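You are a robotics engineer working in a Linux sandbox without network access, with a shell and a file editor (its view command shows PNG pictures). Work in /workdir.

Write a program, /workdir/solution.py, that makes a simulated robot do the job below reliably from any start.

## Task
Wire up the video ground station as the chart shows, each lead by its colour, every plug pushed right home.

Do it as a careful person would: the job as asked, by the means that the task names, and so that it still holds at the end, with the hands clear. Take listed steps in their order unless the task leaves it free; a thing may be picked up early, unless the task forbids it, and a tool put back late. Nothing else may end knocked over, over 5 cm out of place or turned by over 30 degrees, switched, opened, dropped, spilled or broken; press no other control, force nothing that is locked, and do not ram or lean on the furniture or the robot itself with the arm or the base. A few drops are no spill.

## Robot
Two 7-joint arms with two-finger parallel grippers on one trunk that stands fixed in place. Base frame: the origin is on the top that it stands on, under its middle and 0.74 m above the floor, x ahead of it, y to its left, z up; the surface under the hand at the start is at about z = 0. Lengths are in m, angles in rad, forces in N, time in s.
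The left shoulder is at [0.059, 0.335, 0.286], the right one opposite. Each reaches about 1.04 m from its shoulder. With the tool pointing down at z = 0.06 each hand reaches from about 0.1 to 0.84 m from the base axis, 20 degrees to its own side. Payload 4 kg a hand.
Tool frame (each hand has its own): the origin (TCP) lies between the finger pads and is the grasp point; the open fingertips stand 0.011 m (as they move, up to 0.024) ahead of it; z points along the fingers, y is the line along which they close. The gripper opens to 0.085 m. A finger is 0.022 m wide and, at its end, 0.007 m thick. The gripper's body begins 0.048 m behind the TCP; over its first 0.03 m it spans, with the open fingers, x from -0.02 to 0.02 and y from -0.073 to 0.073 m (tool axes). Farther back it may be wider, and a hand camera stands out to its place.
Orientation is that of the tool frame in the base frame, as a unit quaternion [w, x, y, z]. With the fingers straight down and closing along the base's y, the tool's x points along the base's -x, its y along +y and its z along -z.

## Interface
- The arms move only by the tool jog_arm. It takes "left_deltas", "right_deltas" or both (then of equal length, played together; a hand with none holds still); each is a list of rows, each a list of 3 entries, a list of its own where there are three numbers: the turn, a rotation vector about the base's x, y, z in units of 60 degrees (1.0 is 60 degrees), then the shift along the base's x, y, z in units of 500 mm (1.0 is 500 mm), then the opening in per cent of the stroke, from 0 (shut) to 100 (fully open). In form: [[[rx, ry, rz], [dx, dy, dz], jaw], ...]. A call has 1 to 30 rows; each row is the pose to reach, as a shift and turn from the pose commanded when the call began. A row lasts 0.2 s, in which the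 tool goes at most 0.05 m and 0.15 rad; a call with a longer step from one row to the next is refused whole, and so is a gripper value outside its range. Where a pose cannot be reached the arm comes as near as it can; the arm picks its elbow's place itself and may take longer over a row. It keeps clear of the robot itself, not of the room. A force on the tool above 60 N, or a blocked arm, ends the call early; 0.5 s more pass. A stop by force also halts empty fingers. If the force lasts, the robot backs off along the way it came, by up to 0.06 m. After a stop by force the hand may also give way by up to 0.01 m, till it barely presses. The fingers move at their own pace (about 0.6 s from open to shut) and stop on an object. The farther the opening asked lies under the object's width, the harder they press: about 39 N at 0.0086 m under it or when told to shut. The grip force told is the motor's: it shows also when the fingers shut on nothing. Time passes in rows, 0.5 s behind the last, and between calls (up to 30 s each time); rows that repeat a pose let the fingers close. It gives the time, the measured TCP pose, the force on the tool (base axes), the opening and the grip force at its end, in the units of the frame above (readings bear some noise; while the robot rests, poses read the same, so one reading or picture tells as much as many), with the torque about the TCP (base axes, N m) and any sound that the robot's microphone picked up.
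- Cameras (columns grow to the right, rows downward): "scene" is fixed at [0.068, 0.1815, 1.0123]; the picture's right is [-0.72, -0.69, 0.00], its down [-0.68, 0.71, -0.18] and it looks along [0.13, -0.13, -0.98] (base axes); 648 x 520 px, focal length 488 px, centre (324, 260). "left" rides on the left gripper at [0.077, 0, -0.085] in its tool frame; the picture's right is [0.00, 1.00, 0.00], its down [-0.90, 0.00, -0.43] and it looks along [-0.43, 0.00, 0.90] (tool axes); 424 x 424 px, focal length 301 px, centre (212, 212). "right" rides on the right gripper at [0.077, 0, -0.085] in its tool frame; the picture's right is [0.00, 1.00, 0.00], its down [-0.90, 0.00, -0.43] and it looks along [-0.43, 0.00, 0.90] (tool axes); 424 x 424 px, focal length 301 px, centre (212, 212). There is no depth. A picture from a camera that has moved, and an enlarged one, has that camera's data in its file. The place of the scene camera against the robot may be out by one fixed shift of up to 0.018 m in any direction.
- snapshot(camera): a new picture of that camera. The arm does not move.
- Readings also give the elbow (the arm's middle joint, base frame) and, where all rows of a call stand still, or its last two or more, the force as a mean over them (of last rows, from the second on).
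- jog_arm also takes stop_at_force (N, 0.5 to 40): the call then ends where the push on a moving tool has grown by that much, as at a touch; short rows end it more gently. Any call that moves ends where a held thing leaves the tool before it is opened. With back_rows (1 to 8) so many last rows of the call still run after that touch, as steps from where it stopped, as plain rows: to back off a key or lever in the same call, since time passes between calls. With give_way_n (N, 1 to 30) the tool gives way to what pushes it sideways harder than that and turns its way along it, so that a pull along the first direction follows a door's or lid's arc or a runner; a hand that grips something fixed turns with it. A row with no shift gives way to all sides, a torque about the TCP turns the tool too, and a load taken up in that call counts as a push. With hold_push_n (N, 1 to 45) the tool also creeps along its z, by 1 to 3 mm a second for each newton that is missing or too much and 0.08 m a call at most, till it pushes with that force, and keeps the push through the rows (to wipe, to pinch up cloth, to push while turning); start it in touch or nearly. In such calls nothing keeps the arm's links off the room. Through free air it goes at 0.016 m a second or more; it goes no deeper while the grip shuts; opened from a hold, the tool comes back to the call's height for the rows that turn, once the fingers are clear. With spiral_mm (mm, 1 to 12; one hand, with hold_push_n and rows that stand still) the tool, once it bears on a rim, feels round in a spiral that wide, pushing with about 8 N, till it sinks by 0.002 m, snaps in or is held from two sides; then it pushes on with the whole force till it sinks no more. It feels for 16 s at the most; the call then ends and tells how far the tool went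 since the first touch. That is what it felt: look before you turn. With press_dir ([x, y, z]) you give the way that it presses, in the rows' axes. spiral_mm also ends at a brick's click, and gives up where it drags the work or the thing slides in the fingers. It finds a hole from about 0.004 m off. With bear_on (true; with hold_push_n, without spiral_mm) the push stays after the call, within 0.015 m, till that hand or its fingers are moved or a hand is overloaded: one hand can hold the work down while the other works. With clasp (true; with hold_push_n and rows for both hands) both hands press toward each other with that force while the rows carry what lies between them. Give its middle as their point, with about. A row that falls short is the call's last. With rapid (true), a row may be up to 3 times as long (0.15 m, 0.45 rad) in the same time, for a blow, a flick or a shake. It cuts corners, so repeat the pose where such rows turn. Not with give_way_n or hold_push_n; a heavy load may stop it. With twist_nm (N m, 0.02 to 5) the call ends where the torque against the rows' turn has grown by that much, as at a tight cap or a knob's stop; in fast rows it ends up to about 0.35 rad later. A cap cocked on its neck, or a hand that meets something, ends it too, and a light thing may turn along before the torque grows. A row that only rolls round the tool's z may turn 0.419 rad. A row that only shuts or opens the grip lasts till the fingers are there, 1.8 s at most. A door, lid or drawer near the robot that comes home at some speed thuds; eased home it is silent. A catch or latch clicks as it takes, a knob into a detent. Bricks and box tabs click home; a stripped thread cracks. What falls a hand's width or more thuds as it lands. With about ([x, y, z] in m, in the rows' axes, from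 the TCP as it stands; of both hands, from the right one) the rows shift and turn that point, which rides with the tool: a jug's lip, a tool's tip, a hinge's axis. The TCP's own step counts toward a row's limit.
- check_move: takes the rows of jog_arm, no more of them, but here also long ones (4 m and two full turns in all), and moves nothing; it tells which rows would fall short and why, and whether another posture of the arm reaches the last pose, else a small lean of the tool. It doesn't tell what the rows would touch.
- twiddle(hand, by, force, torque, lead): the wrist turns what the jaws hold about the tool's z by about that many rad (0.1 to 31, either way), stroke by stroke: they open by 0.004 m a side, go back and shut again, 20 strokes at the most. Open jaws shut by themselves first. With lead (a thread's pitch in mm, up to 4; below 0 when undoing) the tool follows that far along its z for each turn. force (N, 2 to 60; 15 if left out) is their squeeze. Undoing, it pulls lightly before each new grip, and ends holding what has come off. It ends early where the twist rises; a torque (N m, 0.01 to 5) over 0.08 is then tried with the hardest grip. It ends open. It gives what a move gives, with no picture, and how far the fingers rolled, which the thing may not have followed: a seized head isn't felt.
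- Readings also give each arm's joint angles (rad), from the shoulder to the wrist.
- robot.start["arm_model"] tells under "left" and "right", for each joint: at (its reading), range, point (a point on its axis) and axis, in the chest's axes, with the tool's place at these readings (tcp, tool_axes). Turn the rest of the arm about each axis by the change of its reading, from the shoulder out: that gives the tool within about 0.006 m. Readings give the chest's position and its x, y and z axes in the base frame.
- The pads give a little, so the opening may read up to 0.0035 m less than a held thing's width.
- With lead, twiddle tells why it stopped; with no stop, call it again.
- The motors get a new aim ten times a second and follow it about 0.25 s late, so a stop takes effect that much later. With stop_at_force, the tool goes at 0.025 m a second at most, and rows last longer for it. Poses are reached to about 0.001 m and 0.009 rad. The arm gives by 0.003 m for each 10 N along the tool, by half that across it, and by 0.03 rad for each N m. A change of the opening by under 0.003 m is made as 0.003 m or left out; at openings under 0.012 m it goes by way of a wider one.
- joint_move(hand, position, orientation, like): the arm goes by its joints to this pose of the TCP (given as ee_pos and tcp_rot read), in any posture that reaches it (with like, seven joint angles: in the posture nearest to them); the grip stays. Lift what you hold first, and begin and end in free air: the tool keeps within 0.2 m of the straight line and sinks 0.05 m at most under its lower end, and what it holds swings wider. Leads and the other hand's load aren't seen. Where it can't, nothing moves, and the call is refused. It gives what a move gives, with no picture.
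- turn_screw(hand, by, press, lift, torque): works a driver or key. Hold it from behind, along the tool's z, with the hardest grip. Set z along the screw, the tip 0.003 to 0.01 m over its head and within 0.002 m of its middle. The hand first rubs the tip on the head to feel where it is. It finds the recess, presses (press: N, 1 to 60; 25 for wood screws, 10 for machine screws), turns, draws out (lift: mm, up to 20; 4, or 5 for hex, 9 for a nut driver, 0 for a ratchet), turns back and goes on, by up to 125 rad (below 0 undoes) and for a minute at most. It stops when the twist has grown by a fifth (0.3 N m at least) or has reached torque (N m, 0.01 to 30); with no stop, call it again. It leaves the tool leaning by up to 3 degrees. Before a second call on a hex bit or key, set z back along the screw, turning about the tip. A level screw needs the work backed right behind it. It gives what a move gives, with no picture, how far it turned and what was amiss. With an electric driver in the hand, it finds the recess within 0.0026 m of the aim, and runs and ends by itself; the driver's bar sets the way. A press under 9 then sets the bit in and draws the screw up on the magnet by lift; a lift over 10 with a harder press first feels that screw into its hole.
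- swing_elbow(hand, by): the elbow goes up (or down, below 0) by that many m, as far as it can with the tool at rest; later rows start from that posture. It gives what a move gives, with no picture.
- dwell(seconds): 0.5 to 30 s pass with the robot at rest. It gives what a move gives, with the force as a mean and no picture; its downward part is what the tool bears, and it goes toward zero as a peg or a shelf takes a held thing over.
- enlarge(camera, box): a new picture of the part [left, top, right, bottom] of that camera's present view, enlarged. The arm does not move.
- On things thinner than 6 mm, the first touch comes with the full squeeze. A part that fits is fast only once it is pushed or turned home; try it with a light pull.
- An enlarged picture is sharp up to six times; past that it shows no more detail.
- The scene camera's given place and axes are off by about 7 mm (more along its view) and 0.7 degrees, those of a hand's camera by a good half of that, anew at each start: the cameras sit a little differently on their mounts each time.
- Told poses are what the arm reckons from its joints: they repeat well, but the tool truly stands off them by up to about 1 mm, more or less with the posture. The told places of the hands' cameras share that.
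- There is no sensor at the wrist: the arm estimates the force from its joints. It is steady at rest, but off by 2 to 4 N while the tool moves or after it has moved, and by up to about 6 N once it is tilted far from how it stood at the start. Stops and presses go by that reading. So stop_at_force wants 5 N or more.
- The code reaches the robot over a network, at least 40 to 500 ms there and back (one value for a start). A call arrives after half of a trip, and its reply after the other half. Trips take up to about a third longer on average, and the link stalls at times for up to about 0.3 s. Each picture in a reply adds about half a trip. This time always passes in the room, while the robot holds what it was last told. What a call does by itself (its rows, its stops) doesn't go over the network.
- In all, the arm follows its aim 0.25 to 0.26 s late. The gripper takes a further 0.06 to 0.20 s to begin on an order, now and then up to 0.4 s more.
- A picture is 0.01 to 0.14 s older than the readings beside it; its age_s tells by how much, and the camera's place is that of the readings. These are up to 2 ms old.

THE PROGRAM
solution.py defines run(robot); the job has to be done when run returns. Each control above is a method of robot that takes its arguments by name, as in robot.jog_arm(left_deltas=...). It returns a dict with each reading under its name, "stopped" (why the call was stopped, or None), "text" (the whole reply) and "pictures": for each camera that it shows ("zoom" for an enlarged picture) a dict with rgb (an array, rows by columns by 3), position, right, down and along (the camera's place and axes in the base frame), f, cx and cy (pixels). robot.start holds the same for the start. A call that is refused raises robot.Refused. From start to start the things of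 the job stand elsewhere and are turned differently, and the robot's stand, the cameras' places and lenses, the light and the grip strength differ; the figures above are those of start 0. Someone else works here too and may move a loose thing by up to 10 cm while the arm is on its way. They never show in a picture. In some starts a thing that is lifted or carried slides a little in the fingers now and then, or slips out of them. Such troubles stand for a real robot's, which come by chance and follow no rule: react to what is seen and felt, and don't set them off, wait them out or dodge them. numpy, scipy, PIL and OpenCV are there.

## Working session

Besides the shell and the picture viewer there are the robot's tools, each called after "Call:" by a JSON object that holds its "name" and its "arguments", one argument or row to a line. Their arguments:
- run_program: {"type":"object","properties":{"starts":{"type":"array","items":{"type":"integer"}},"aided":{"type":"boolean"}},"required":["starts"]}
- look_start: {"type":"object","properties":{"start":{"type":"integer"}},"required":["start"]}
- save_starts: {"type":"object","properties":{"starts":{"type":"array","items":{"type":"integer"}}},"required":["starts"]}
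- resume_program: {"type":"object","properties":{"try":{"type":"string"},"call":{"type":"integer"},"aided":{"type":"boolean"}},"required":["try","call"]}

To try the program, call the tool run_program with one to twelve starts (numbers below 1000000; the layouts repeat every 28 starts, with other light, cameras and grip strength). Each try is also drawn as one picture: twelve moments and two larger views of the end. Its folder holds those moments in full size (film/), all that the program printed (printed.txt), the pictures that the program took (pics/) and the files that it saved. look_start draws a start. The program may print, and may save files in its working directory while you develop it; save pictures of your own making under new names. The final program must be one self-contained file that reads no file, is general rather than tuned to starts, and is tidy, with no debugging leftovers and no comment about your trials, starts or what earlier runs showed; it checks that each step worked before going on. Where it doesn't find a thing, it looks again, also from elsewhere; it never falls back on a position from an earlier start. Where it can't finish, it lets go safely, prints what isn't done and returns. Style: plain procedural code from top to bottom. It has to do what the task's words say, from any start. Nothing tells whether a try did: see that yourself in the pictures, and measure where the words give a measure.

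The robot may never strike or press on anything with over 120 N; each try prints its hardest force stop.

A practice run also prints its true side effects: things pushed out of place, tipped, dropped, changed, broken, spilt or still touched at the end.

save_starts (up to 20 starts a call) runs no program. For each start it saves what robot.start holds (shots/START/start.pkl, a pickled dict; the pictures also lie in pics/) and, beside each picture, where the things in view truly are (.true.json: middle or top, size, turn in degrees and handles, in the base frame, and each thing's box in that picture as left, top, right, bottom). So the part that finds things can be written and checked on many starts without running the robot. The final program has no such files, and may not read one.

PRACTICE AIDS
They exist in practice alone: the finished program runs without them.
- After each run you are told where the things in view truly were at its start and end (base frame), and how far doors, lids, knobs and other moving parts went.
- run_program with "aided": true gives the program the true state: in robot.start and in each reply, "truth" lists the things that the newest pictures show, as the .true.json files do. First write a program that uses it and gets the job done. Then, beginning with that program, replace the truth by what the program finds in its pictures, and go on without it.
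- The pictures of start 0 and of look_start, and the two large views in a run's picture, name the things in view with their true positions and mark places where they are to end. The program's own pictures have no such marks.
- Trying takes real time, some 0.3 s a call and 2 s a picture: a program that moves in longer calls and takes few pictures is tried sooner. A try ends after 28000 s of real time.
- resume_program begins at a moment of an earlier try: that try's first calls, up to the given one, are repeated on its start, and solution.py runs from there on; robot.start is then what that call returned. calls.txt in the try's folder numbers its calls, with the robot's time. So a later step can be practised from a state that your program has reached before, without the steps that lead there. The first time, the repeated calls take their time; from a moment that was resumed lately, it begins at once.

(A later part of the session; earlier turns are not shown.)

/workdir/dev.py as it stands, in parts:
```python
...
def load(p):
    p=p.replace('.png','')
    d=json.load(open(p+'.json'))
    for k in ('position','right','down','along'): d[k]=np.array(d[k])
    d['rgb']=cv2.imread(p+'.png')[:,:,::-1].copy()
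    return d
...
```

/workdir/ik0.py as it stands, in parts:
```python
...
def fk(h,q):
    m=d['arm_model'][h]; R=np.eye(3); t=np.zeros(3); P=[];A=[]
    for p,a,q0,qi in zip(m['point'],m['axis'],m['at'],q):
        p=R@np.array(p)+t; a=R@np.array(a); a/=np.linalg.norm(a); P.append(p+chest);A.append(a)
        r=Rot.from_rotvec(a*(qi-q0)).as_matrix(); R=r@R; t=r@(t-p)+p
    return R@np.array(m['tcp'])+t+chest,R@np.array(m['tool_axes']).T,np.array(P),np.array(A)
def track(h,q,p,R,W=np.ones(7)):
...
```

View /workdir/v/a.png

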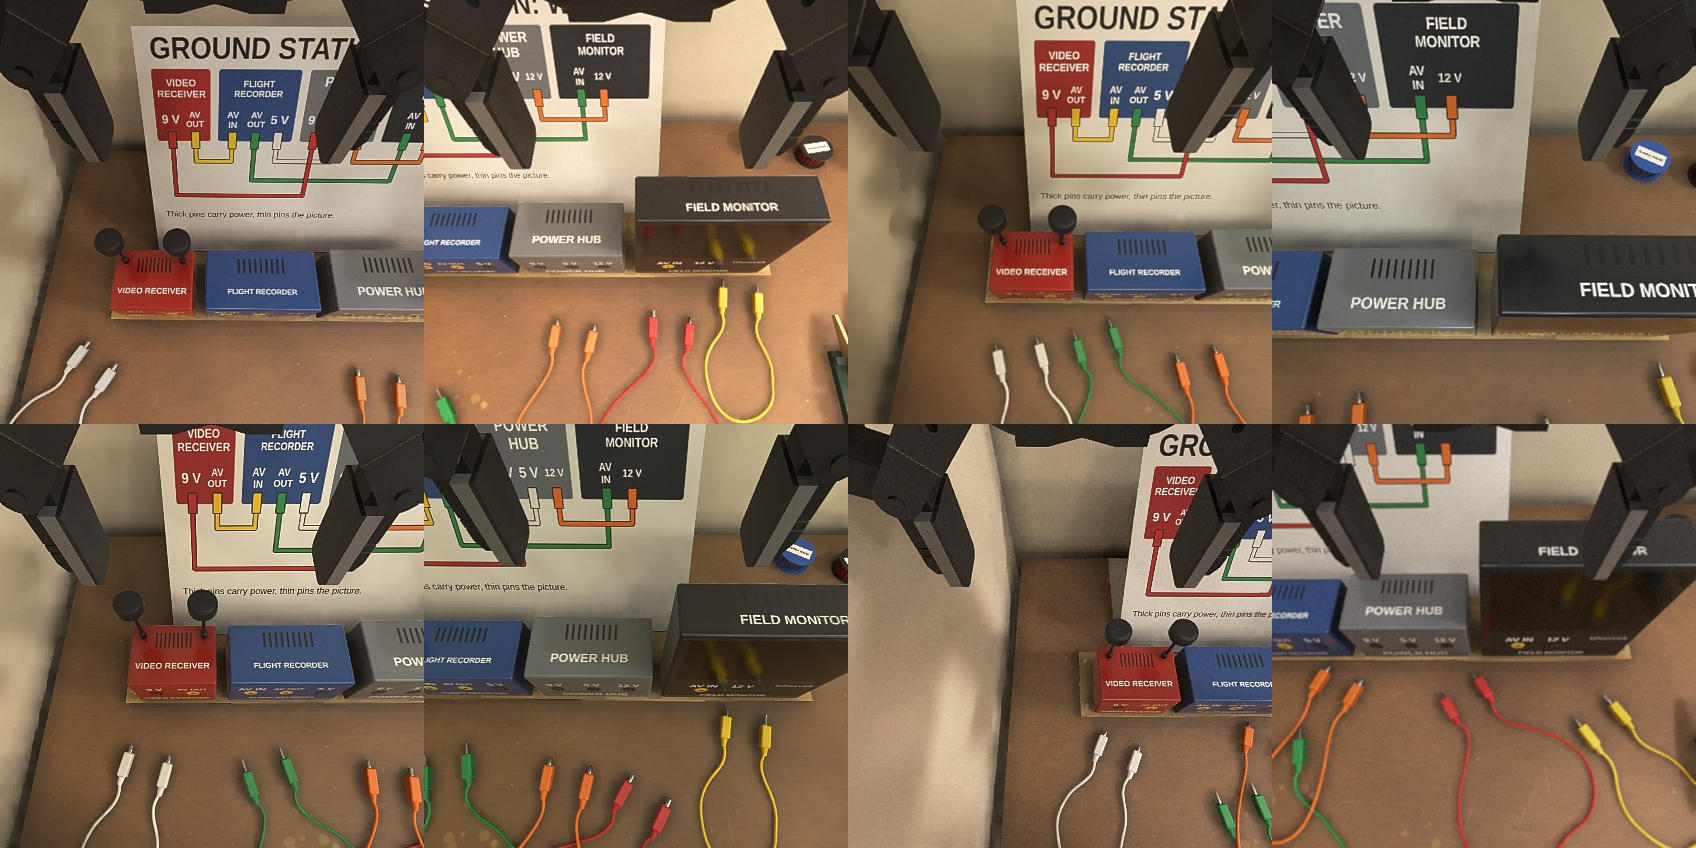

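```bash
mkdir -p /workdir/src; cd /workdir/src; cat > a_head.py <<'EOF'
"""Wire up the video ground station: ten plugs, each found, picked up and pushed home.

A tool pose is [x, y, z, yaw, tilt, roll] in the base frame. With all angles zero the fingers point
down and the hand camera is on the robot's side; tilt swings the fingertips forward, roll to the left.
The station frame lies on the table under the socket faces, x into the sockets and y to the left.
"""
import itertools

import cv2
import numpy as np
from scipy.optimize import least_squares
from scipy.spatial.transform import Rotation

HANDS = ("left", "right")
UP = np.array([0.0, 0.0, 1.0])

# The sockets from left to right, and the two that the chart joins with each lead.
SOCKET_NAMES = ("receiver 9 V", "receiver AV OUT", "recorder AV IN", "recorder AV OUT", "recorder 5 V",
                "hub 9 V", "hub 5 V", "hub 12 V", "monitor AV IN", "monitor 12 V")
SOCKETS = np.array([[0.0, y, 0.048] for y in
                    (0.282, 0.238, 0.168, 0.125, 0.082, 0.013, -0.030, -0.073, -0.160, -0.205)])
VIDEO_SOCKETS = (1, 2, 3, 8)
WIRING = {"green": (3, 8), "red": (0, 5), "orange": (7, 9), "white": (4, 6), "yellow": (1, 2)}

# Keep-out boxes as x, y and z ranges: round the station in its frame, round the robot in the base frame.
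STATION_BOXES = np.array([
    [[0.000, 0.075], [0.211, 0.309], [0.0, 0.086]],     # receiver
    [[0.000, 0.075], [0.056, 0.194], [0.0, 0.086]],     # recorder
    [[0.000, 0.075], [-0.099, 0.039], [0.0, 0.097]],    # hub
    [[0.000, 0.055], [-0.293, -0.117], [0.0, 0.200]],   # monitor
    [[-0.011, 0.085], [-0.315, 0.330], [0.0, 0.014]],   # board
    [[0.040, 0.076], [0.205, 0.311], [0.0, 0.167]],     # antennas
    [[0.130, 0.300], [-0.300, 0.330], [0.0, 0.270]],    # chart
    [[-0.210, 0.300], [-0.800, -0.372], [0.0, 0.055]],  # the work next door
    [[0.280, 1.000], [-2.000, 2.000], [-1.0, 2.000]],   # back wall
    [[-2.000, 2.000], [0.450, 1.000], [-1.0, 2.000]]])  # side wall
ROBOT_BOXES = np.array([
    [[-0.10, 0.07], [-0.06, 0.06], [0.0, 0.11]],        # foot of the mast
    [[-0.06, 0.025], [-0.025, 0.025], [0.0, 1.10]],     # mast
    [[0.00, 0.11], [0.28, 0.385], [0.0, 0.30]],         # arm bases
    [[0.00, 0.11], [-0.385, -0.28], [0.0, 0.30]]])

# The hand as balls (x, y, z, radius) in the tool frame: fingers, knuckles, body, camera and wrist.
HAND_BALLS = np.array(
    [[x, s * y, z, r] for s in (-1, 1) for x, y, z, r in
     [(0, 0.016, 0.013, 0.009), (0, 0.022, -0.005, 0.013), (0, 0.035, -0.025, 0.017), (0, 0.047, -0.05, 0.02),
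      (0, 0.035, -0.075, 0.022), (-0.043, 0.012, -0.093, 0.014), (-0.043, 0.012, -0.11, 0.014),
      (0.082, 0.008, -0.1, 0.022), (0.058, 0.027, -0.15, 0.024)]]
    + [[0, 0, -0.11, 0.039], [0, 0, -0.14, 0.039], [0, 0, -0.18, 0.045], [0, 0, -0.23, 0.047]])
CAMERA_IN_TOOL = np.array([0.077, 0.0, -0.085])
FINGERTIP = 0.0235
PARKED = np.array([0.0, 0.0, 0.0, 0.6, 0.0, 1.7, 2.8])


class Trouble(Exception):
    """A step did not work out."""


# ---------------------------------------------------------------- geometry

def turn(axis, angle):
    """Rotation matrices about x, y or z."""
    vector = np.asarray(angle, float)[..., None] * np.eye(3)["xyz".index(axis)]
    return Rotation.from_rotvec(vector.reshape(-1, 3)).as_matrix().reshape(vector.shape[:-1] + (3, 3))


def tool_axes(pose):
    pose = np.asarray(pose)
    return turn("z", pose[..., 3]) @ turn("x", pose[..., 5]) @ turn("y", np.pi - pose[..., 4])


def wrap(angle):
    return (angle + np.pi) % (2 * np.pi) - np.pi


def moved(pose, shift):
    return np.r_[pose[:3] + shift, pose[3:]]


def to_base(station, points):
    """Station-frame points in the base frame; a station is [x, y, z, yaw]."""
    return np.asarray(points) @ turn("z", station[3]).T + station[:3]


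def to_station(station, points):
    return (np.asarray(points) - station[:3]) @ turn("z", station[3])


def box_distance(points, boxes):
    """Distance from each point to the nearest box, negative inside it."""
    outside = np.abs(points[..., None, :] - boxes.mean(2)) - (boxes[..., 1] - boxes[..., 0]) / 2
    return (np.linalg.norm(np.maximum(outside, 0), axis=-1) + np.minimum(outside.max(-1), 0)).min(-1)


def free_space(job, points):
    return np.minimum(box_distance(to_station(job["station"], points), STATION_BOXES),
                      box_distance(points, ROBOT_BOXES))


def aim(target, distance, ahead, yaw, tilt, roll=0.0):
    """The pose whose camera sees the target at this distance, by the angle 'ahead' in front of the tool's z."""
    angles = np.array([yaw, tilt, roll])
    in_tool = CAMERA_IN_TOOL + distance * np.array([-np.sin(ahead), 0, np.cos(ahead)])
    return np.r_[target - tool_axes(np.r_[0, 0, 0, angles]) @ in_tool, angles]


EOF
cat > b_plan.py <<'EOF'
# ---------------------------------------------------------------- arm model and planning

def forward(job, hand, joints):
    """For rows of joint angles: TCP, tool axes, and a point and the direction of each joint's axis."""
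    model = job["model"][hand]
    rotation = np.tile(np.eye(3), (len(joints), 1, 1))
    shift = np.tile(job["chest"], (len(joints), 1))
    points, axes = [], []
    for point, axis, angle in zip(np.array(model["point"]), np.array(model["axis"]), (joints - model["at"]).T):
        points.append(rotation @ point + shift)
        axes.append(rotation @ axis)
        rotation = rotation @ Rotation.from_rotvec(np.outer(angle, axis / np.linalg.norm(axis))).as_matrix()
        shift = points[-1] - rotation @ point
    return (rotation @ model["tcp"] + shift, rotation @ np.transpose(model["tool_axes"]),
            np.stack(points, 1), np.stack(axes, 1))


def step_towards(job, hand, joints, poses):
    """The smallest change of the joints toward the poses, as the arm's controller makes it, and the error before."""
    tcp, axes, points, directions = forward(job, hand, joints)
    jacobian = np.concatenate([np.cross(directions, tcp[:, None] - points), directions], 2)
    spin = Rotation.from_matrix(tool_axes(poses) @ axes.transpose(0, 2, 1)).as_rotvec()
    error = np.hstack([poses[:, :3] - tcp, spin])
    normal = jacobian.transpose(0, 2, 1) @ jacobian + 1e-5 * np.eye(6)
    change = (jacobian @ np.linalg.solve(normal, error[..., None]))[..., 0]
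    change /= np.maximum(1, np.abs(change).max(1, keepdims=True) / 0.4)
    return joints + change, np.linalg.norm(error, axis=1)


def strain(job, hand, joints):
    """How near each posture is to a joint limit or an obstacle: 0 is easy, 1 or more is not allowed."""
    tcp, axes, points, _ = forward(job, hand, joints)
    shoulder, elbow, wrist = points[:, 1], points[:, 3], points[:, 5]
    links = [shoulder + (elbow - shoulder) * k for k in (0.4, 0.6, 0.8, 1.0)]
    links += [elbow + (wrist - elbow) * k for k in (0.25, 0.5, 0.75, 1.0)]
    links = np.stack(links, 1)
    balls = tcp[:, None] + HAND_BALLS[:, :3] @ axes.transpose(0, 2, 1)
    hand_gap = (free_space(job, balls) - HAND_BALLS[:, 3]).min(1)
    link_gap = free_space(job, links).min(1) - 0.055
    table_gap = (balls[..., 2] - HAND_BALLS[:, 3])[:, HAND_BALLS[:, 2] < 0].min(1)
    limits = np.array(job["model"][hand]["range"])
    margin = np.minimum(joints - limits[:, 0], limits[:, 1] - joints).min(1)
    margin = np.minimum(margin, joints[:, 3] - 0.25)
    return np.max([(0.012 - hand_gap) / 0.01, (0.05 - link_gap) / 0.04, (0.012 - table_gap) / 0.01,
                   (0.3 - margin) / 0.21, np.zeros(len(joints))], 0)


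def path_strain(job, hand, joints, paths):
    """The worst strain when the arm, from these postures, follows these paths of poses."""
    worst = strain(job, hand, joints)
    for leg in range(1, paths.shape[1]):
        way = paths[:, leg] - paths[:, leg - 1]
        count = int(max(np.abs(way[:, :3]).max() / 0.025, np.abs(way[:, 3:]).max() / 0.12)) + 1
        for k in range(1, count + 1):
            live = np.flatnonzero(worst < 1)
            if not len(live):
                return worst
            poses = paths[live, leg - 1] + way[live] * k / count
            joints = joints.copy()
            for _ in range(2):
                joints[live], error = step_towards(job, hand, joints[live], poses)
            worst[live] = np.max([worst[live], strain(job, hand, joints[live]), error > 0.03], 0)
    return worst


def swing_strain(job, hand, start, ends):
    """The worst strain on the straight way in joint space, with the fingers well above the table."""
    worst = np.zeros(len(ends))
    for k in np.linspace(0.1, 0.95, 12):
        joints = start + (ends - start) * k
        low = forward(job, hand, joints)[0][:, 2] < 0.09
        worst = np.max([worst, strain(job, hand, joints), low], 0)
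    return worst


def postures(job, hand, poses):
    """Joint angles that reach the poses with the elbow in various places, and the pose that each belongs to."""
    side = 1 if hand == "right" else -1
    leans = np.array([-1.3, -0.8, -0.35, 0.1, 0.6, 1.2])
    which = np.repeat(np.arange(len(poses)), len(leans))
    lean = np.tile(leans, len(poses)) * side
    shoulder = job["chest"] + job["model"][hand]["point"][1]
    wrist = (poses[:, :3] - 0.309 * tool_axes(poses)[..., 2] - shoulder)[which]
    heading = np.arctan2(wrist[:, 1], wrist[:, 0])
    joints = np.tile([0.0, 0.45, 0.0, 1.7, 0.0, 1.0, 0.0], (len(which), 1))
    joints[:, 0], joints[:, 2] = side * (heading + lean), side * lean
    joints[:, 6] = np.pi + side * (poses[which, 3] - heading)
    for _ in range(16):
        joints, error = step_towards(job, hand, joints, poses[which])
    return wrap(joints[error < 0.002]), which[error < 0.002]


def home_posture(job, hand):
    side = 1 if hand == "right" else -1
    return np.array([0.5, 0.2, -0.3, 1.6, 0.1, 1.35, 2.3 if side else 0])


def plan(job, paths, costs, hands=HANDS):
    """The cheapest way to follow one of the paths: (index of the path, hand, postures to swing through)."""
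    paths, costs = np.array(paths), np.array(costs, float)
    best, best_cost = None, np.inf
    for hand in hands:
        joints, which = postures(job, hand, paths[:, 0])
        if not len(which):
            continue
        worst = path_strain(job, hand, joints, paths[which])
        joints, which, worst = joints[worst < 1], which[worst < 1], worst[worst < 1]
        if not len(which):
            continue
        now, home = job["joints"][hand], home_posture(job, hand)
        direct = swing_strain(job, hand, now, joints) < 1
        by_home = (swing_strain(job, hand, home, joints) < 1) & (swing_strain(job, hand, now, home[None]) < 1)
        cost = costs[which] + worst ** 2 + 0.03 * np.abs(joints - now).sum(1) + 0.15 * (hand != job["hand"])
        cost += np.where(direct, 0, np.where(by_home, 0.2, np.inf))
        k = cost.argmin()
        if cost[k] < best_cost:
            best, best_cost = (which[k], hand, [joints[k]] if direct[k] else [home, joints[k]]), cost[k]
    return best


EOF
cat > c_move.py <<'EOF'
# ---------------------------------------------------------------- moving

def note(job, reply):
    """Keep the readings of a reply."""
    job["reply"] = reply
    job["joints"] = {hand: np.array(reply[hand + "_joint angles"]) for hand in HANDS}
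    return reply


def reading(job, name):
    return np.array(job["reply"][job["hand"] + "_" + name])


def measured(job):
    """The working hand's measured pose, with its yaw taken near the commanded one."""
    axes = Rotation.from_quat(np.roll(reading(job, "tcp_rot"), -1)).as_matrix() @ turn("y", np.pi)
    yaw, roll, pitch = Rotation.from_matrix(axes).as_euler("ZXY")
    return np.r_[reading(job, "ee_pos"), job["pose"][3] + wrap(yaw - job["pose"][3]), -pitch, roll]


def move(job, *poses, jaw=None, step=0.04, **options):
    """Take the working hand through the poses; returns the last reply, also where a touch ends the move."""
    job["jaw"] = job["jaw"] if jaw is None else jaw
    rows, last = [], job["pose"]
    for pose in poses:
        way = pose - last
        count = int(max(np.linalg.norm(way[:3]) / step, np.abs(way[3:]).sum() / 0.11)) + 1
        rows += [last + way * k / count for k in range(1, count + 1)]
        last = pose
    for first in range(0, len(rows), 26):
        start, part = job["pose"], np.array(rows[first:first + 26])
        spins = Rotation.from_matrix(tool_axes(part) @ tool_axes(start).T).as_rotvec() / np.radians(60)
        deltas = [[spin.tolist(), shift.tolist(), job["jaw"]] for spin, shift in zip(spins, (part - start)[:, :3] / 0.5)]
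        reply = note(job, job["robot"].jog_arm(**{job["hand"] + "_deltas": deltas}, **options))
        job["pose"] = part[-1]
        if reply["stopped"]:
            job["pose"] = measured(job)
            break
    return reply


def travel(job, *poses, **options):
    """A move through free air, which has to arrive."""
    reply = move(job, *poses, **options)
    if reply["stopped"] or np.linalg.norm(measured(job)[:3] - poses[-1][:3]) > 0.008:
        raise Trouble(reply["stopped"] or "the hand fell short of its goal")


def swing(job, goal):
    """Take the working arm to a posture along a straight line in joint space."""
    hand = job["hand"]
    start = job["joints"][hand]
    count = int(np.abs(goal - start)[:6].max() / 1.0) + 1
    for k in range(1, count + 1):
        joints = start + (goal - start) * k / count
        tcp, axes, _, _ = forward(job, hand, joints[None])
        quaternion = np.roll(Rotation.from_matrix(axes[0]).as_quat(), 1)
        reply = note(job, job["robot"].joint_move(hand=hand, position=tcp[0].tolist(),
                                                  orientation=quaternion.tolist(), like=joints.tolist()))
        job["pose"] = measured(job)
        if reply["stopped"]:
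            raise Trouble(reply["stopped"])


def park(job):
    """Fold the working arm up, out of the other's way."""
    hand = job["hand"]
    now = job["joints"][hand]
    goal = PARKED.copy()
    goal[6] = np.round(now[6] / PARKED[6]) * PARKED[6]
    if swing_strain(job, hand, now, goal[None])[0] >= 1:
        swing(job, home_posture(job, hand))
        goal = PARKED
    swing(job, goal)


def begin_path(job, paths, costs, hands=HANDS):
    """Bring a hand to the first pose of the best path that it can follow; returns that path's index, or None."""
    found = plan(job, paths, costs, hands)
    if found is None:
        return None
    index, hand, stops = found
    if hand != job["hand"]:
        park(job)
        job["hand"] = hand
    for joints in stops:
        swing(job, joints)
    job["pose"] = np.array(paths[index][0])
    job["pose"] = measured(job)
    job["station"] = job["stations"].get(hand, job["station"])
    return index


EOF
cat > d_cam.py <<'EOF'
# ---------------------------------------------------------------- pictures

def remount(picture, error):
    """The picture as a view, with the camera's place corrected by the error of its mount."""
    axes = np.column_stack([picture["right"], picture["down"], picture["along"]])
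    return {"rgb": picture["rgb"], "f": picture["f"], "centre": np.array([picture["cx"], picture["cy"]]),
            "position": picture["position"] + axes @ error[:3],
            "axes": axes @ Rotation.from_rotvec(error[3:6]).as_matrix()}


def project(view, points):
    local = (np.asarray(points) - view["position"]) @ view["axes"]
    return view["centre"] + view["f"] * local[..., :2] / np.maximum(local[..., 2:], 1e-3)


def sample(view, image, points, outside=0):
    """An image's values where a two-dimensional array of points appears in the view."""
    pixels = (project(view, points) - 0.5).astype(np.float32)
    return cv2.remap(image, pixels[..., 0], pixels[..., 1], cv2.INTER_LINEAR, borderValue=outside)


def grid(origin, across, down, columns, rows):
    return origin + np.arange(columns)[:, None] * across + np.arange(rows)[:, None, None] * down


def raw_picture(job):
    return job["robot"].snapshot(camera=job["hand"])["pictures"][job["hand"]]


def look(job):
    return remount(raw_picture(job), job["mounts"][job["hand"]])


def look_closely(job, point, radius):
    """An enlarged view of what lies within the radius round the point."""
    pose = measured(job)
    local = (point - pose[:3]) @ tool_axes(pose)
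    camera = job["cameras"][job["hand"]]
    size = camera["rgb"].shape[0]
    half = np.clip(camera["f"] * radius / np.linalg.norm(local - camera["position"]), size / 12, size / 2)
    centre = np.clip(project(camera, local), half, size - half)
    box = [int(value) for value in np.r_[centre - half, centre - half + int(2 * half)]]
    box[2:] = [box[0] + int(2 * half), box[1] + int(2 * half)]
    picture = job["robot"].enlarge(camera=job["hand"], box=box)["pictures"]["zoom"]
    return remount(picture, job["mounts"][job["hand"]])


# ---------------------------------------------------------------- the station

def socket_match(view, station, index, reach):
    """Where a socket appears near its expected place, and how well it matches."""
    pitch = 0.0003
    half = 36 if index in VIDEO_SOCKETS else 18
    radius = np.hypot(*np.mgrid[-half:half + 1, -half:half + 1]) * pitch
    side = half + int(reach / pitch)
    corner = SOCKETS[index] + np.array([0, 1, 1]) * side * pitch
    face = grid(corner, np.array([0, -pitch, 0]), np.array([0, 0, -pitch]), 2 * side + 1, 2 * side + 1)
    patch = sample(view, view["rgb"].astype(np.float32), to_base(station, face))
    if index in VIDEO_SOCKETS:
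        image, shape = patch[..., 1] - patch[..., 2], (radius < 0.008) & (radius > 0.0025)
    else:
        image, shape = patch.mean(2), np.abs(radius - 0.0036) < 0.0005
    scores = cv2.matchTemplate(image, cv2.GaussianBlur(shape.astype(np.float32), (0, 0), 2), cv2.TM_CCOEFF_NORMED)
    _, score, _, (column, row) = cv2.minMaxLoc(scores)
    inside = 0 < min(row, column) and max(row, column) < len(scores) - 1
    return project(view, to_base(station, face[row + half, column + half])), score * inside


def socket_sightings(view, station, reach):
    """(socket, pixel) for each socket that is plainly seen."""
    sightings = []
    for index, pixel in enumerate(project(view, to_base(station, SOCKETS))):
        if np.all(np.abs(pixel - view["centre"]) < view["centre"] - 15):
            pixel, score = socket_match(view, station, index, reach)
            if score > (0.8 if index in VIDEO_SOCKETS else 0.62):
                sightings.append((index, pixel))
    return sightings


def guess_station(view):
    """The station pose that puts its four yellow video sockets on yellow spots of the view."""
    rgb = view["rgb"].astype(np.float32)
    yellow = np.minimum(rgb[..., 0], rgb[..., 1]) - rgb[..., 2]
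    spots = np.sqrt(np.maximum(cv2.GaussianBlur(yellow, (0, 0), 2.5) - cv2.GaussianBlur(yellow, (0, 0), 8), 0))
    origins = grid(np.array([0.26, -0.15, 0.0]), np.array([0.002, 0, 0]), np.array([0, 0.002, 0]), 150, 200)
    guesses = []
    for yaw in np.arange(-0.2, 0.201, 0.01):
        score = sum(sample(view, spots, origins + turn("z", yaw) @ SOCKETS[index]) for index in VIDEO_SOCKETS)
        guesses.append((score.max(), np.r_[origins[np.unravel_index(score.argmax(), score.shape)], yaw]))
    guesses.sort(key=lambda guess: -guess[0])
    return max((station for _, station in guesses[:12]), key=lambda station: len(socket_sightings(view, station, 0.005)))


def adjust(pictures, station, reach):
    """Fit the camera's mount and the station's pose to the sockets in the pictures; also how many fit."""
    values = np.r_[np.zeros(6), station]
    for reach in (reach, 0.004):
        seen = [socket_sightings(remount(picture, values), values[6:], reach) for picture in pictures]

        def residuals(values):
            sockets = to_base(values[6:], SOCKETS)
            errors = [project(remount(picture, values), sockets[index]) - pixel
                      for picture, sightings in zip(pictures, seen) for index, pixel in sightings]
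            priors = np.r_[values[:3] / 0.012, values[3:6] / 0.02, values[8] / 0.001, (values[6:] - station) / 0.1]
            return np.concatenate([priors] + errors)

        fit = least_squares(residuals, values, loss="soft_l1", f_scale=0.5, x_scale=0.001)
        values = fit.x
    return values[:6], values[6:], int((np.linalg.norm(fit.fun[11:].reshape(-1, 2), axis=1) < 1.2).sum())


def find_station(job):
    """Look ahead from above the table's near edge until the row of sockets is recognised."""
    for y in (0.1, -0.05, 0.2):
        paths = [[aim(np.array([0.41, y, 0.05]), 0.44, 0.45, 0.0, tilt)] for tilt in (0.3, 0.2, 0.1)]
        if begin_path(job, paths, [0, 0.3, 0.6]) is None:
            continue
        picture = raw_picture(job)
        _, station, count = adjust([picture], guess_station(remount(picture, np.zeros(6))), 0.006)
        if count >= 4:
            job["station"] = station
            return
    raise Trouble("the ground station was not found")


def calibrate(job, hand):
    """Measure the station and the camera's mount with this hand, from several directions."""
    station, pictures = job["station"], []
    side = 1 if hand == "left" else -1
    for y, yaw, distance in ((0.15, 0.0, 0.24), (0.05, 0.65, 0.27), (0.05, -0.6, 0.27), (-0.1, 0.0, 0.26),
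                             (0.1, 0.3, 0.3), (0.0, -0.3, 0.3), (0.2, 0.0, 0.34)):
        options = list(itertools.product((0.35, 0.2, 0.05), (0.0, -0.06 * side, -0.12 * side)))
        paths = [[aim(to_base(station, [0, y + aside, 0.048]), distance, 0.42, station[3] + yaw, tilt)]
                 for tilt, aside in options]
        if begin_path(job, paths, [2 * (0.35 - tilt) + 4 * abs(aside) for tilt, aside in options], [hand]) is not None:
            pictures.append(raw_picture(job))
        if len(pictures) >= 4:
            mount, fitted, count = adjust(pictures, station, 0.012)
            if count >= 14:
                job["mounts"][hand], job["stations"][hand], job["station"] = mount, fitted, fitted
                pose = measured(job)
                camera = remount(pictures[-1], mount)
                camera["position"] = (camera["position"] - pose[:3]) @ tool_axes(pose)
                camera["axes"] = tool_axes(pose).T @ camera["axes"]
                job["cameras"][hand] = camera
                return
    raise Trouble("the " + hand + " camera could not make out the sockets")


def set_up(job):
    """Park the left arm, find the station and calibrate both hands on it."""
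    for hand, y in (("left", 0.2), ("right", -0.12)):
        job["hand"] = hand
        job["pose"] = measured(job)
        lifted = np.r_[0.36, job["pose"][1], 0.38, job["pose"][3:]]
        travel(job, lifted, jaw=100)
        if hand == "left":
            park(job)
    find_station(job)
    for hand in ("right", "left"):
        calibrate(job, hand)


def new_job(robot):
    job = {"robot": robot, "model": robot.start["arm_model"], "chest": np.array(robot.start["chest position"]),
           "hand": "left", "pose": np.zeros(6), "jaw": 100, "mounts": {}, "cameras": {}, "stations": {},
           "station": np.array([0.36, 0.1, 0.0, 0.0]), "seated": {}}
    note(job, robot.start)
    return job


EOF
cat > ../sim0.py <<'EOF'
import pickle,numpy as np,time,types,sys
src=''.join(open(f'/workdir/src/{n}.py').read() for n in ('a_head','b_plan','c_move','d_cam'))
exec(src)
class R: pass
r=R(); r.start=pickle.load(open('/workdir/shots/0/start.pkl','rb'))
job=new_job(r)
np.set_printoptions(precision=3,suppress=True,linewidth=160)
if __name__=='__main__':
  for h in HANDS:
    print(h,forward(job,h,home_posture(job,h)[None])[0],forward(job,h,PARKED[None])[0],forward(job,h,job['joints'][h][None])[0])
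  for s in range(28):
    r.start=pickle.load(open(f'/workdir/shots/{s}/start.pkl','rb')); job=new_job(r)
    for st in ([0.34,0.0,0,0],):
        job['station']=np.array(st,float)
        now=job['joints']['left']; g=PARKED.copy(); g[6]=np.round(now[6]/2.8)*2.8
        print(s,swing_strain(job,'left',now,g[None]).round(2),end=' ')
  job['station']=np.array([0.36, 0.1, 0.0, 0.0]); job['hand']='right'; job['joints']['left']=PARKED
  for y in (0.1,-0.05,0.2):
    t=time.time(); paths = [[aim(np.array([0.41, y, 0.05]), 0.44, 0.45, 0.0, tilt)] for tilt in (0.3, 0.2, 0.1)]
    print(np.array(paths)[:,0],plan(job,paths,[0,.3,.6]),time.time()-t)
  for st in ([0.39,0,0,0],[0.34,0.05,0,0],[0.44,0.1,0,0]):
   station=job['station']=np.array(st,float)
   for hand in HANDS:
    side = 1 if hand == "left" else -1
    for y, yaw, distance in ((0.15, 0.0, 0.24), (0.05, 0.65, 0.27), (0.05, -0.6, 0.27), (-0.1, 0.0, 0.26)):
        options = list(itertools.product((0.35, 0.2, 0.05), (0.0, -0.06 * side, -0.12 * side)))
        paths = [[aim(to_base(station, [0, y + aside, 0.048]), distance, 0.42, station[3] + yaw, tilt)] for tilt, aside in options]
        f=plan(job,paths,[2 * (0.35 - tilt) + 4 * abs(aside) for tilt, aside in options], [hand])
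        print(st,hand,y,yaw,f and (options[f[0]],paths[f[0]][0][:3],f[2]))
EOF
cd ..; python3 sim0.py
```

```text
left [[0.351 0.077 0.321]] [[0.468 0.329 0.76 ]] [[0.42  0.185 0.369]]
right [[ 0.351 -0.078  0.321]] [[ 0.468 -0.329  0.76 ]] [[ 0.357 -0.117  0.359]]
0 [0.18] 1 [0.51] 2 [0.45] 3 [0.22] 4 [0.19] 5 [0.33] 6 [0.24] 7 [0.19] 8 [0.86] 9 [0.63] 10 [0.18] 11 [0.33] 12 [0.34] 13 [0.18] 14 [7.74] 15 [0.2] 16 [0.18] 17 [0.18] 18 [0.36] 19 [0.21] 20 [0.17] 21 [0.2] 22 [7.56] 23 [0.33] 24 [0.24] 25 [2.69] 26 [2.71] 27 [0.18] [[0.209 0.1   0.313 0.    0.3   0.   ]
 [0.236 0.1   0.332 0.    0.2   0.   ]
 [0.265 0.1   0.348 0.    0.1   0.   ]] (np.int64(0), 'right', [array([ 0.844,  0.451, -0.908,  1.484,  0.654,  1.447,  1.324])]) 0.07158446311950684
[[ 0.209 -0.05   0.313  0.     0.3    0.   ]
 [ 0.236 -0.05   0.332  0.     0.2    0.   ]
 [ 0.265 -0.05   0.348  0.     0.1    0.   ]] (np.int64(0), 'right', [array([ 0.015, -0.019, -1.298,  1.89 ,  0.293,  1.194,  1.728])]) 0.07198119163513184
[[0.209 0.2   0.313 0.    0.3   0.   ]
 [0.236 0.2   0.332 0.    0.2   0.   ]
 [0.265 0.2   0.348 0.    0.1   0.   ]] (np.int64(0), 'right', [array([ 1.099,  0.657, -0.75 ,  1.11 ,  0.724,  1.579,  1.379])]) 0.06228804588317871
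[0.39, 0, 0, 0] left 0.15 0.0 ((0.35, -0.06), array([0.324, 0.09 , 0.167]), [array([ 0.873,  0.208, -0.128,  2.234,  0.599,  0.589,  1.661])])
[0.39, 0, 0, 0] left 0.05 0.65 ((0.35, 0.0), array([ 0.321, -0.002,  0.188]), [array([ 1.046,  0.452, -0.145,  1.757,  0.459,  1.078,  1.063])])
[0.39, 0, 0, 0] left 0.05 -0.6 ((0.35, 0.0), array([0.319, 0.099, 0.188]), [array([ 0.095,  0.102, -0.73 ,  2.3  ,  0.331,  0.442,  2.655])])
[0.39, 0, 0, 0] left -0.1 0.0 ((0.35, 0.0), array([ 0.31 , -0.1  ,  0.181]), [array([ 1.171,  0.498, -0.106,  1.702,  0.499,  0.897,  1.573])])
[0.39, 0, 0, 0] right 0.15 0.0 ((0.35, 0.0), array([0.324, 0.15 , 0.167]), [array([ 0.912,  0.692, -0.571,  1.52 ,  0.807,  1.089,  1.365])])
[0.39, 0, 0, 0] right 0.05 0.65 ((0.35, 0.0), array([ 0.321, -0.002,  0.188]), [array([ 0.361,  0.306, -0.757,  2.099,  0.661,  0.585,  2.215])])
[0.39, 0, 0, 0] right 0.05 -0.6 ((0.35, 0.0), array([0.319, 0.099, 0.188]), [array([ 0.861,  0.712, -0.656,  1.441,  0.743,  1.36 ,  0.861])])
[0.39, 0, 0, 0] right -0.1 0.0 ((0.35, 0.0), array([ 0.31 , -0.1  ,  0.181]), [array([ 0.175,  0.266, -0.982,  2.233,  0.815,  0.775,  1.416])])
[0.34, 0.05, 0, 0] left 0.15 0.0 ((0.35, -0.12), array([0.274, 0.08 , 0.167]), [array([ 0.661,  0.22 , -0.576,  2.264,  0.731,  0.704,  1.352])])
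[0.34, 0.05, 0, 0] left 0.05 0.65 ((0.35, 0.0), array([0.271, 0.048, 0.188]), [array([ 1.089,  0.327, -0.164,  1.963,  0.454,  1.022,  0.973])])
[0.34, 0.05, 0, 0] left 0.05 -0.6 ((0.2, 0.0), array([0.287, 0.136, 0.2  ]), [array([-0.559,  0.089, -1.33 ,  2.254,  0.19 ,  0.676,  2.843])])
[0.34, 0.05, 0, 0] left -0.1 0.0 ((0.35, 0.0), array([ 0.26 , -0.05 ,  0.181]), [array([ 1.237,  0.379, -0.115,  1.906,  0.522,  0.847,  1.451])])
[0.34, 0.05, 0, 0] right 0.15 0.0 ((0.35, 0.0), array([0.274, 0.2  , 0.167]), [array([ 1.06 ,  0.764, -0.566,  1.379,  0.801,  1.188,  1.303])])
[0.34, 0.05, 0, 0] right 0.05 0.65 ((0.35, 0.0), array([0.271, 0.048, 0.188]), [array([ 0.598,  0.352, -0.745,  2.04 ,  0.744,  0.677,  1.96 ])])
[0.34, 0.05, 0, 0] right 0.05 -0.6 ((0.35, 0.0), array([0.269, 0.149, 0.188]), [array([ 1.017,  0.781, -0.644,  1.299,  0.733,  1.449,  0.795])])
[0.34, 0.05, 0, 0] right -0.1 0.0 ((0.35, 0.0), array([ 0.26 , -0.05 ,  0.181]), [array([ 0.435,  0.344, -1.003,  2.168,  0.842,  0.917,  1.164])])
[0.44, 0.1, 0, 0] left 0.15 0.0 ((0.2, 0.0), array([0.393, 0.25 , 0.175]), [array([ 0.016,  0.162, -0.3  ,  2.205,  0.193,  0.598,  2.684])])
[0.44, 0.1, 0, 0] left 0.05 0.65 ((0.35, 0.0), array([0.371, 0.098, 0.188]), [array([ 0.805,  0.333, -0.141,  1.951,  0.502,  0.931,  1.235])])
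[0.44, 0.1, 0, 0] left 0.05 -0.6 ((0.35, 0.0), array([0.369, 0.199, 0.188]), [array([-0.557,  0.093, -0.906,  2.321, -0.041,  0.425, -2.842])])
[0.44, 0.1, 0, 0] left -0.1 0.0 ((0.35, 0.0), array([0.36 , 0.   , 0.181]), [array([ 0.952,  0.362, -0.108,  1.933,  0.52 ,  0.737,  1.722])])
[0.44, 0.1, 0, 0] right 0.15 0.0 ((0.35, 0.0), array([0.374, 0.25 , 0.167]), [array([ 1.004,  0.924, -0.531,  1.027,  0.799,  1.274,  1.565])])
[0.44, 0.1, 0, 0] right 0.05 0.65 ((0.35, 0.0), array([0.371, 0.098, 0.188]), [array([ 0.591,  0.513, -0.61 ,  1.764,  0.681,  0.727,  2.231])])
[0.44, 0.1, 0, 0] right 0.05 -0.6 ((0.35, 0.0), array([0.369, 0.199, 0.188]), [array([ 0.993,  0.947, -0.582,  0.919,  0.78 ,  1.554,  1.057])])
[0.44, 0.1, 0, 0] right -0.1 0.0 ((0.35, 0.0), array([0.36 , 0.   , 0.181]), [array([ 0.527,  0.454, -0.696,  1.918,  0.817,  0.891,  1.452])])
```

```bash
cd /workdir/src; python3 - <<'EOF'
import re
def sub(f,a,b):
    s=open(f).read(); assert a in s,(f,a); open(f,'w').write(s.replace(a,b))
sub('b_plan.py','''def home_posture(job, hand):
    side = 1 if hand == "right" else -1
    return np.array([0.5, 0.2, -0.3, 1.6, 0.1, 1.35, 2.3 if side else 0])


''','')
sub('b_plan.py','now, home = job["joints"][hand], home_posture(job, hand)','now = job["joints"][hand]')
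sub('b_plan.py','(swing_strain(job, hand, home, joints) < 1) & (swing_strain(job, hand, now, home[None]) < 1)','(swing_strain(job, hand, HOME, joints) < 1) & (swing_strain(job, hand, now, HOME[None]) < 1)')
sub('b_plan.py','[home, joints[k]]','[HOME, joints[k]]')
sub('c_move.py','home_posture(job, hand)','HOME')
sub('a_head.py','PARKED = ','HOME = np.array([0.5, 0.2, -0.3, 1.6, 0.1, 1.35, 2.3])\nPARKED = ')
sub('d_cam.py','''    for hand, y in (("left", 0.2), ("right", -0.12)):
        job["hand"] = hand
        job["pose"] = measured(job)
        lifted = np.r_[0.36, job["pose"][1], 0.38, job["pose"][3:]]
        travel(job, lifted, jaw=100)
        if hand == "left":
            park(job)
    find_station''','''    park(job)
    job["hand"] = "right"
    find_station''')
EOF
cat > z_dev.py <<'EOF'


import pickle as _pk, time as _tm
np.set_printoptions(precision=4, suppress=True, linewidth=200)
class _Log:
    def __init__(s, r):
        s.r, s.start, s.Refused, s.n, s.log = r, r.start, r.Refused, 0, []
        s.keep('start', {}, r.start)
    def keep(s, name, kw, rep):
        rep = dict(rep)
        if rep.get('pictures'):
            rep['pictures'] = {k: {a: (cv2.imencode('.png', b, [16, 1])[1] if a == 'rgb' else b) for a, b in p.items()} for k, p in rep['pictures'].items()}
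        s.log.append((name, kw, rep))
    def __getattr__(s, name):
        def call(**kw):
            s.n += 1
            try: rep = getattr(s.r, name)(**kw)
            except s.r.Refused as e:
                s.log.append((name, kw, {'refused': str(e)})); print('  REFUSED', s.n, name, e); raise
            s.keep(name, kw, rep)
            if rep.get('heard') or rep.get('stopped'): print('   #', s.n, name, rep.get('heard'), '|', (rep.get('stopped') or '')[:110])
            return rep
        return call
_run = run
def dbg(job, *a): print('[%d]' % job['robot'].n, *a)
def run(robot):
    L = _Log(robot); t = _tm.time()
    try: _run(L)
    finally:
        print('real time', round(_tm.time() - t)); _pk.dump(L.log, open('log.pkl', 'wb'))
EOF
cat > y_data.py <<'EOF'
def survey_view(job, x, y):
    options = list(itertools.product((0.0, 0.4, -0.4), (0.0, -0.2), (0.0, 0.2, -0.2)))
    target = to_base(job["station"], [x, y, 0])
    paths = [[aim(target, 0.37, 0.2, *angles)] for angles in options]
    if begin_path(job, paths, [np.abs(angles) @ [0.4, 1, 1] for angles in options]) is None:
        return None
    return look(job)


def inspect(job, point):
    options = list(itertools.product((0.0, 0.4, -0.4), (0.0, -0.2, -0.4, 0.2), (0.0, 0.25, -0.25, 0.5, -0.5)))
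    paths = [[moved(aim(point, 0.33, 0.22, *angles), turn("z", angles[0]) @ offset)
              for offset in ([0.04, 0.09, 0], [-0.08, 0, 0], [0.04, -0.09, 0])] for angles in options]
    index = begin_path(job, paths, [np.abs(angles) @ [0.4, 1, 1] for angles in options])
    if index is None:
        return None
    dbg(job, 'inspect', job['hand'], options[index])
    views = [look_closely(job, point, 0.05)]
    for pose in paths[index][1:]:
        travel(job, pose)
        views.append(look_closely(job, point, 0.05))
    return views


def run(robot):
    job = new_job(robot)
    set_up(job)
    print(job['mounts'], job['stations'])
    tr = {}
    for y in (0.3, 0.03, -0.24):
        survey_view(job, -0.12, y)
        dbg(job, 'survey', job['hand'], job['pose'])
        for t in robot.log[-1][2]['truth']:
            if 'plug' in t['name']: tr[tuple(t['centre'])] = t
    for col in ('yellow', 'red', 'orange', 'green', 'white'):
        t = [t for t in tr.values() if col in t['name']]
        if not t: continue
        t = t[0]
        inspect(job, np.array(t['centre']))
        dbg(job, 'inspected', t)
        yaw = np.radians(t['yaw'] + 90)
        opts = list(itertools.product((0, np.pi), (0.21, 0.44, -0.21)))
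        paths = []
        for fl, tilt in opts:
            g = np.r_[np.array(t['centre']) - 0.02 * tool_axes(np.r_[0, 0, 0, yaw + fl, tilt, 0])[:, 2], yaw + fl, tilt, 0]
            paths.append([moved(g, [0, 0, 0.12]), moved(g, [0, 0, 0.045])])
        i = begin_path(job, paths, [fl + abs(tilt - 0.21) for fl, tilt in opts])
        if i is None: print('no path'); continue
        travel(job, paths[i][1], jaw=35)
        look_closely(job, np.array(t['centre']), 0.035)
        dbg(job, 'hover', job['hand'], opts[i])
        travel(job, paths[i][0], jaw=100)
EOF
cat a_head.py b_plan.py c_move.py d_cam.py y_data.py z_dev.py > ../solution.py
```

```text
(no output)
```

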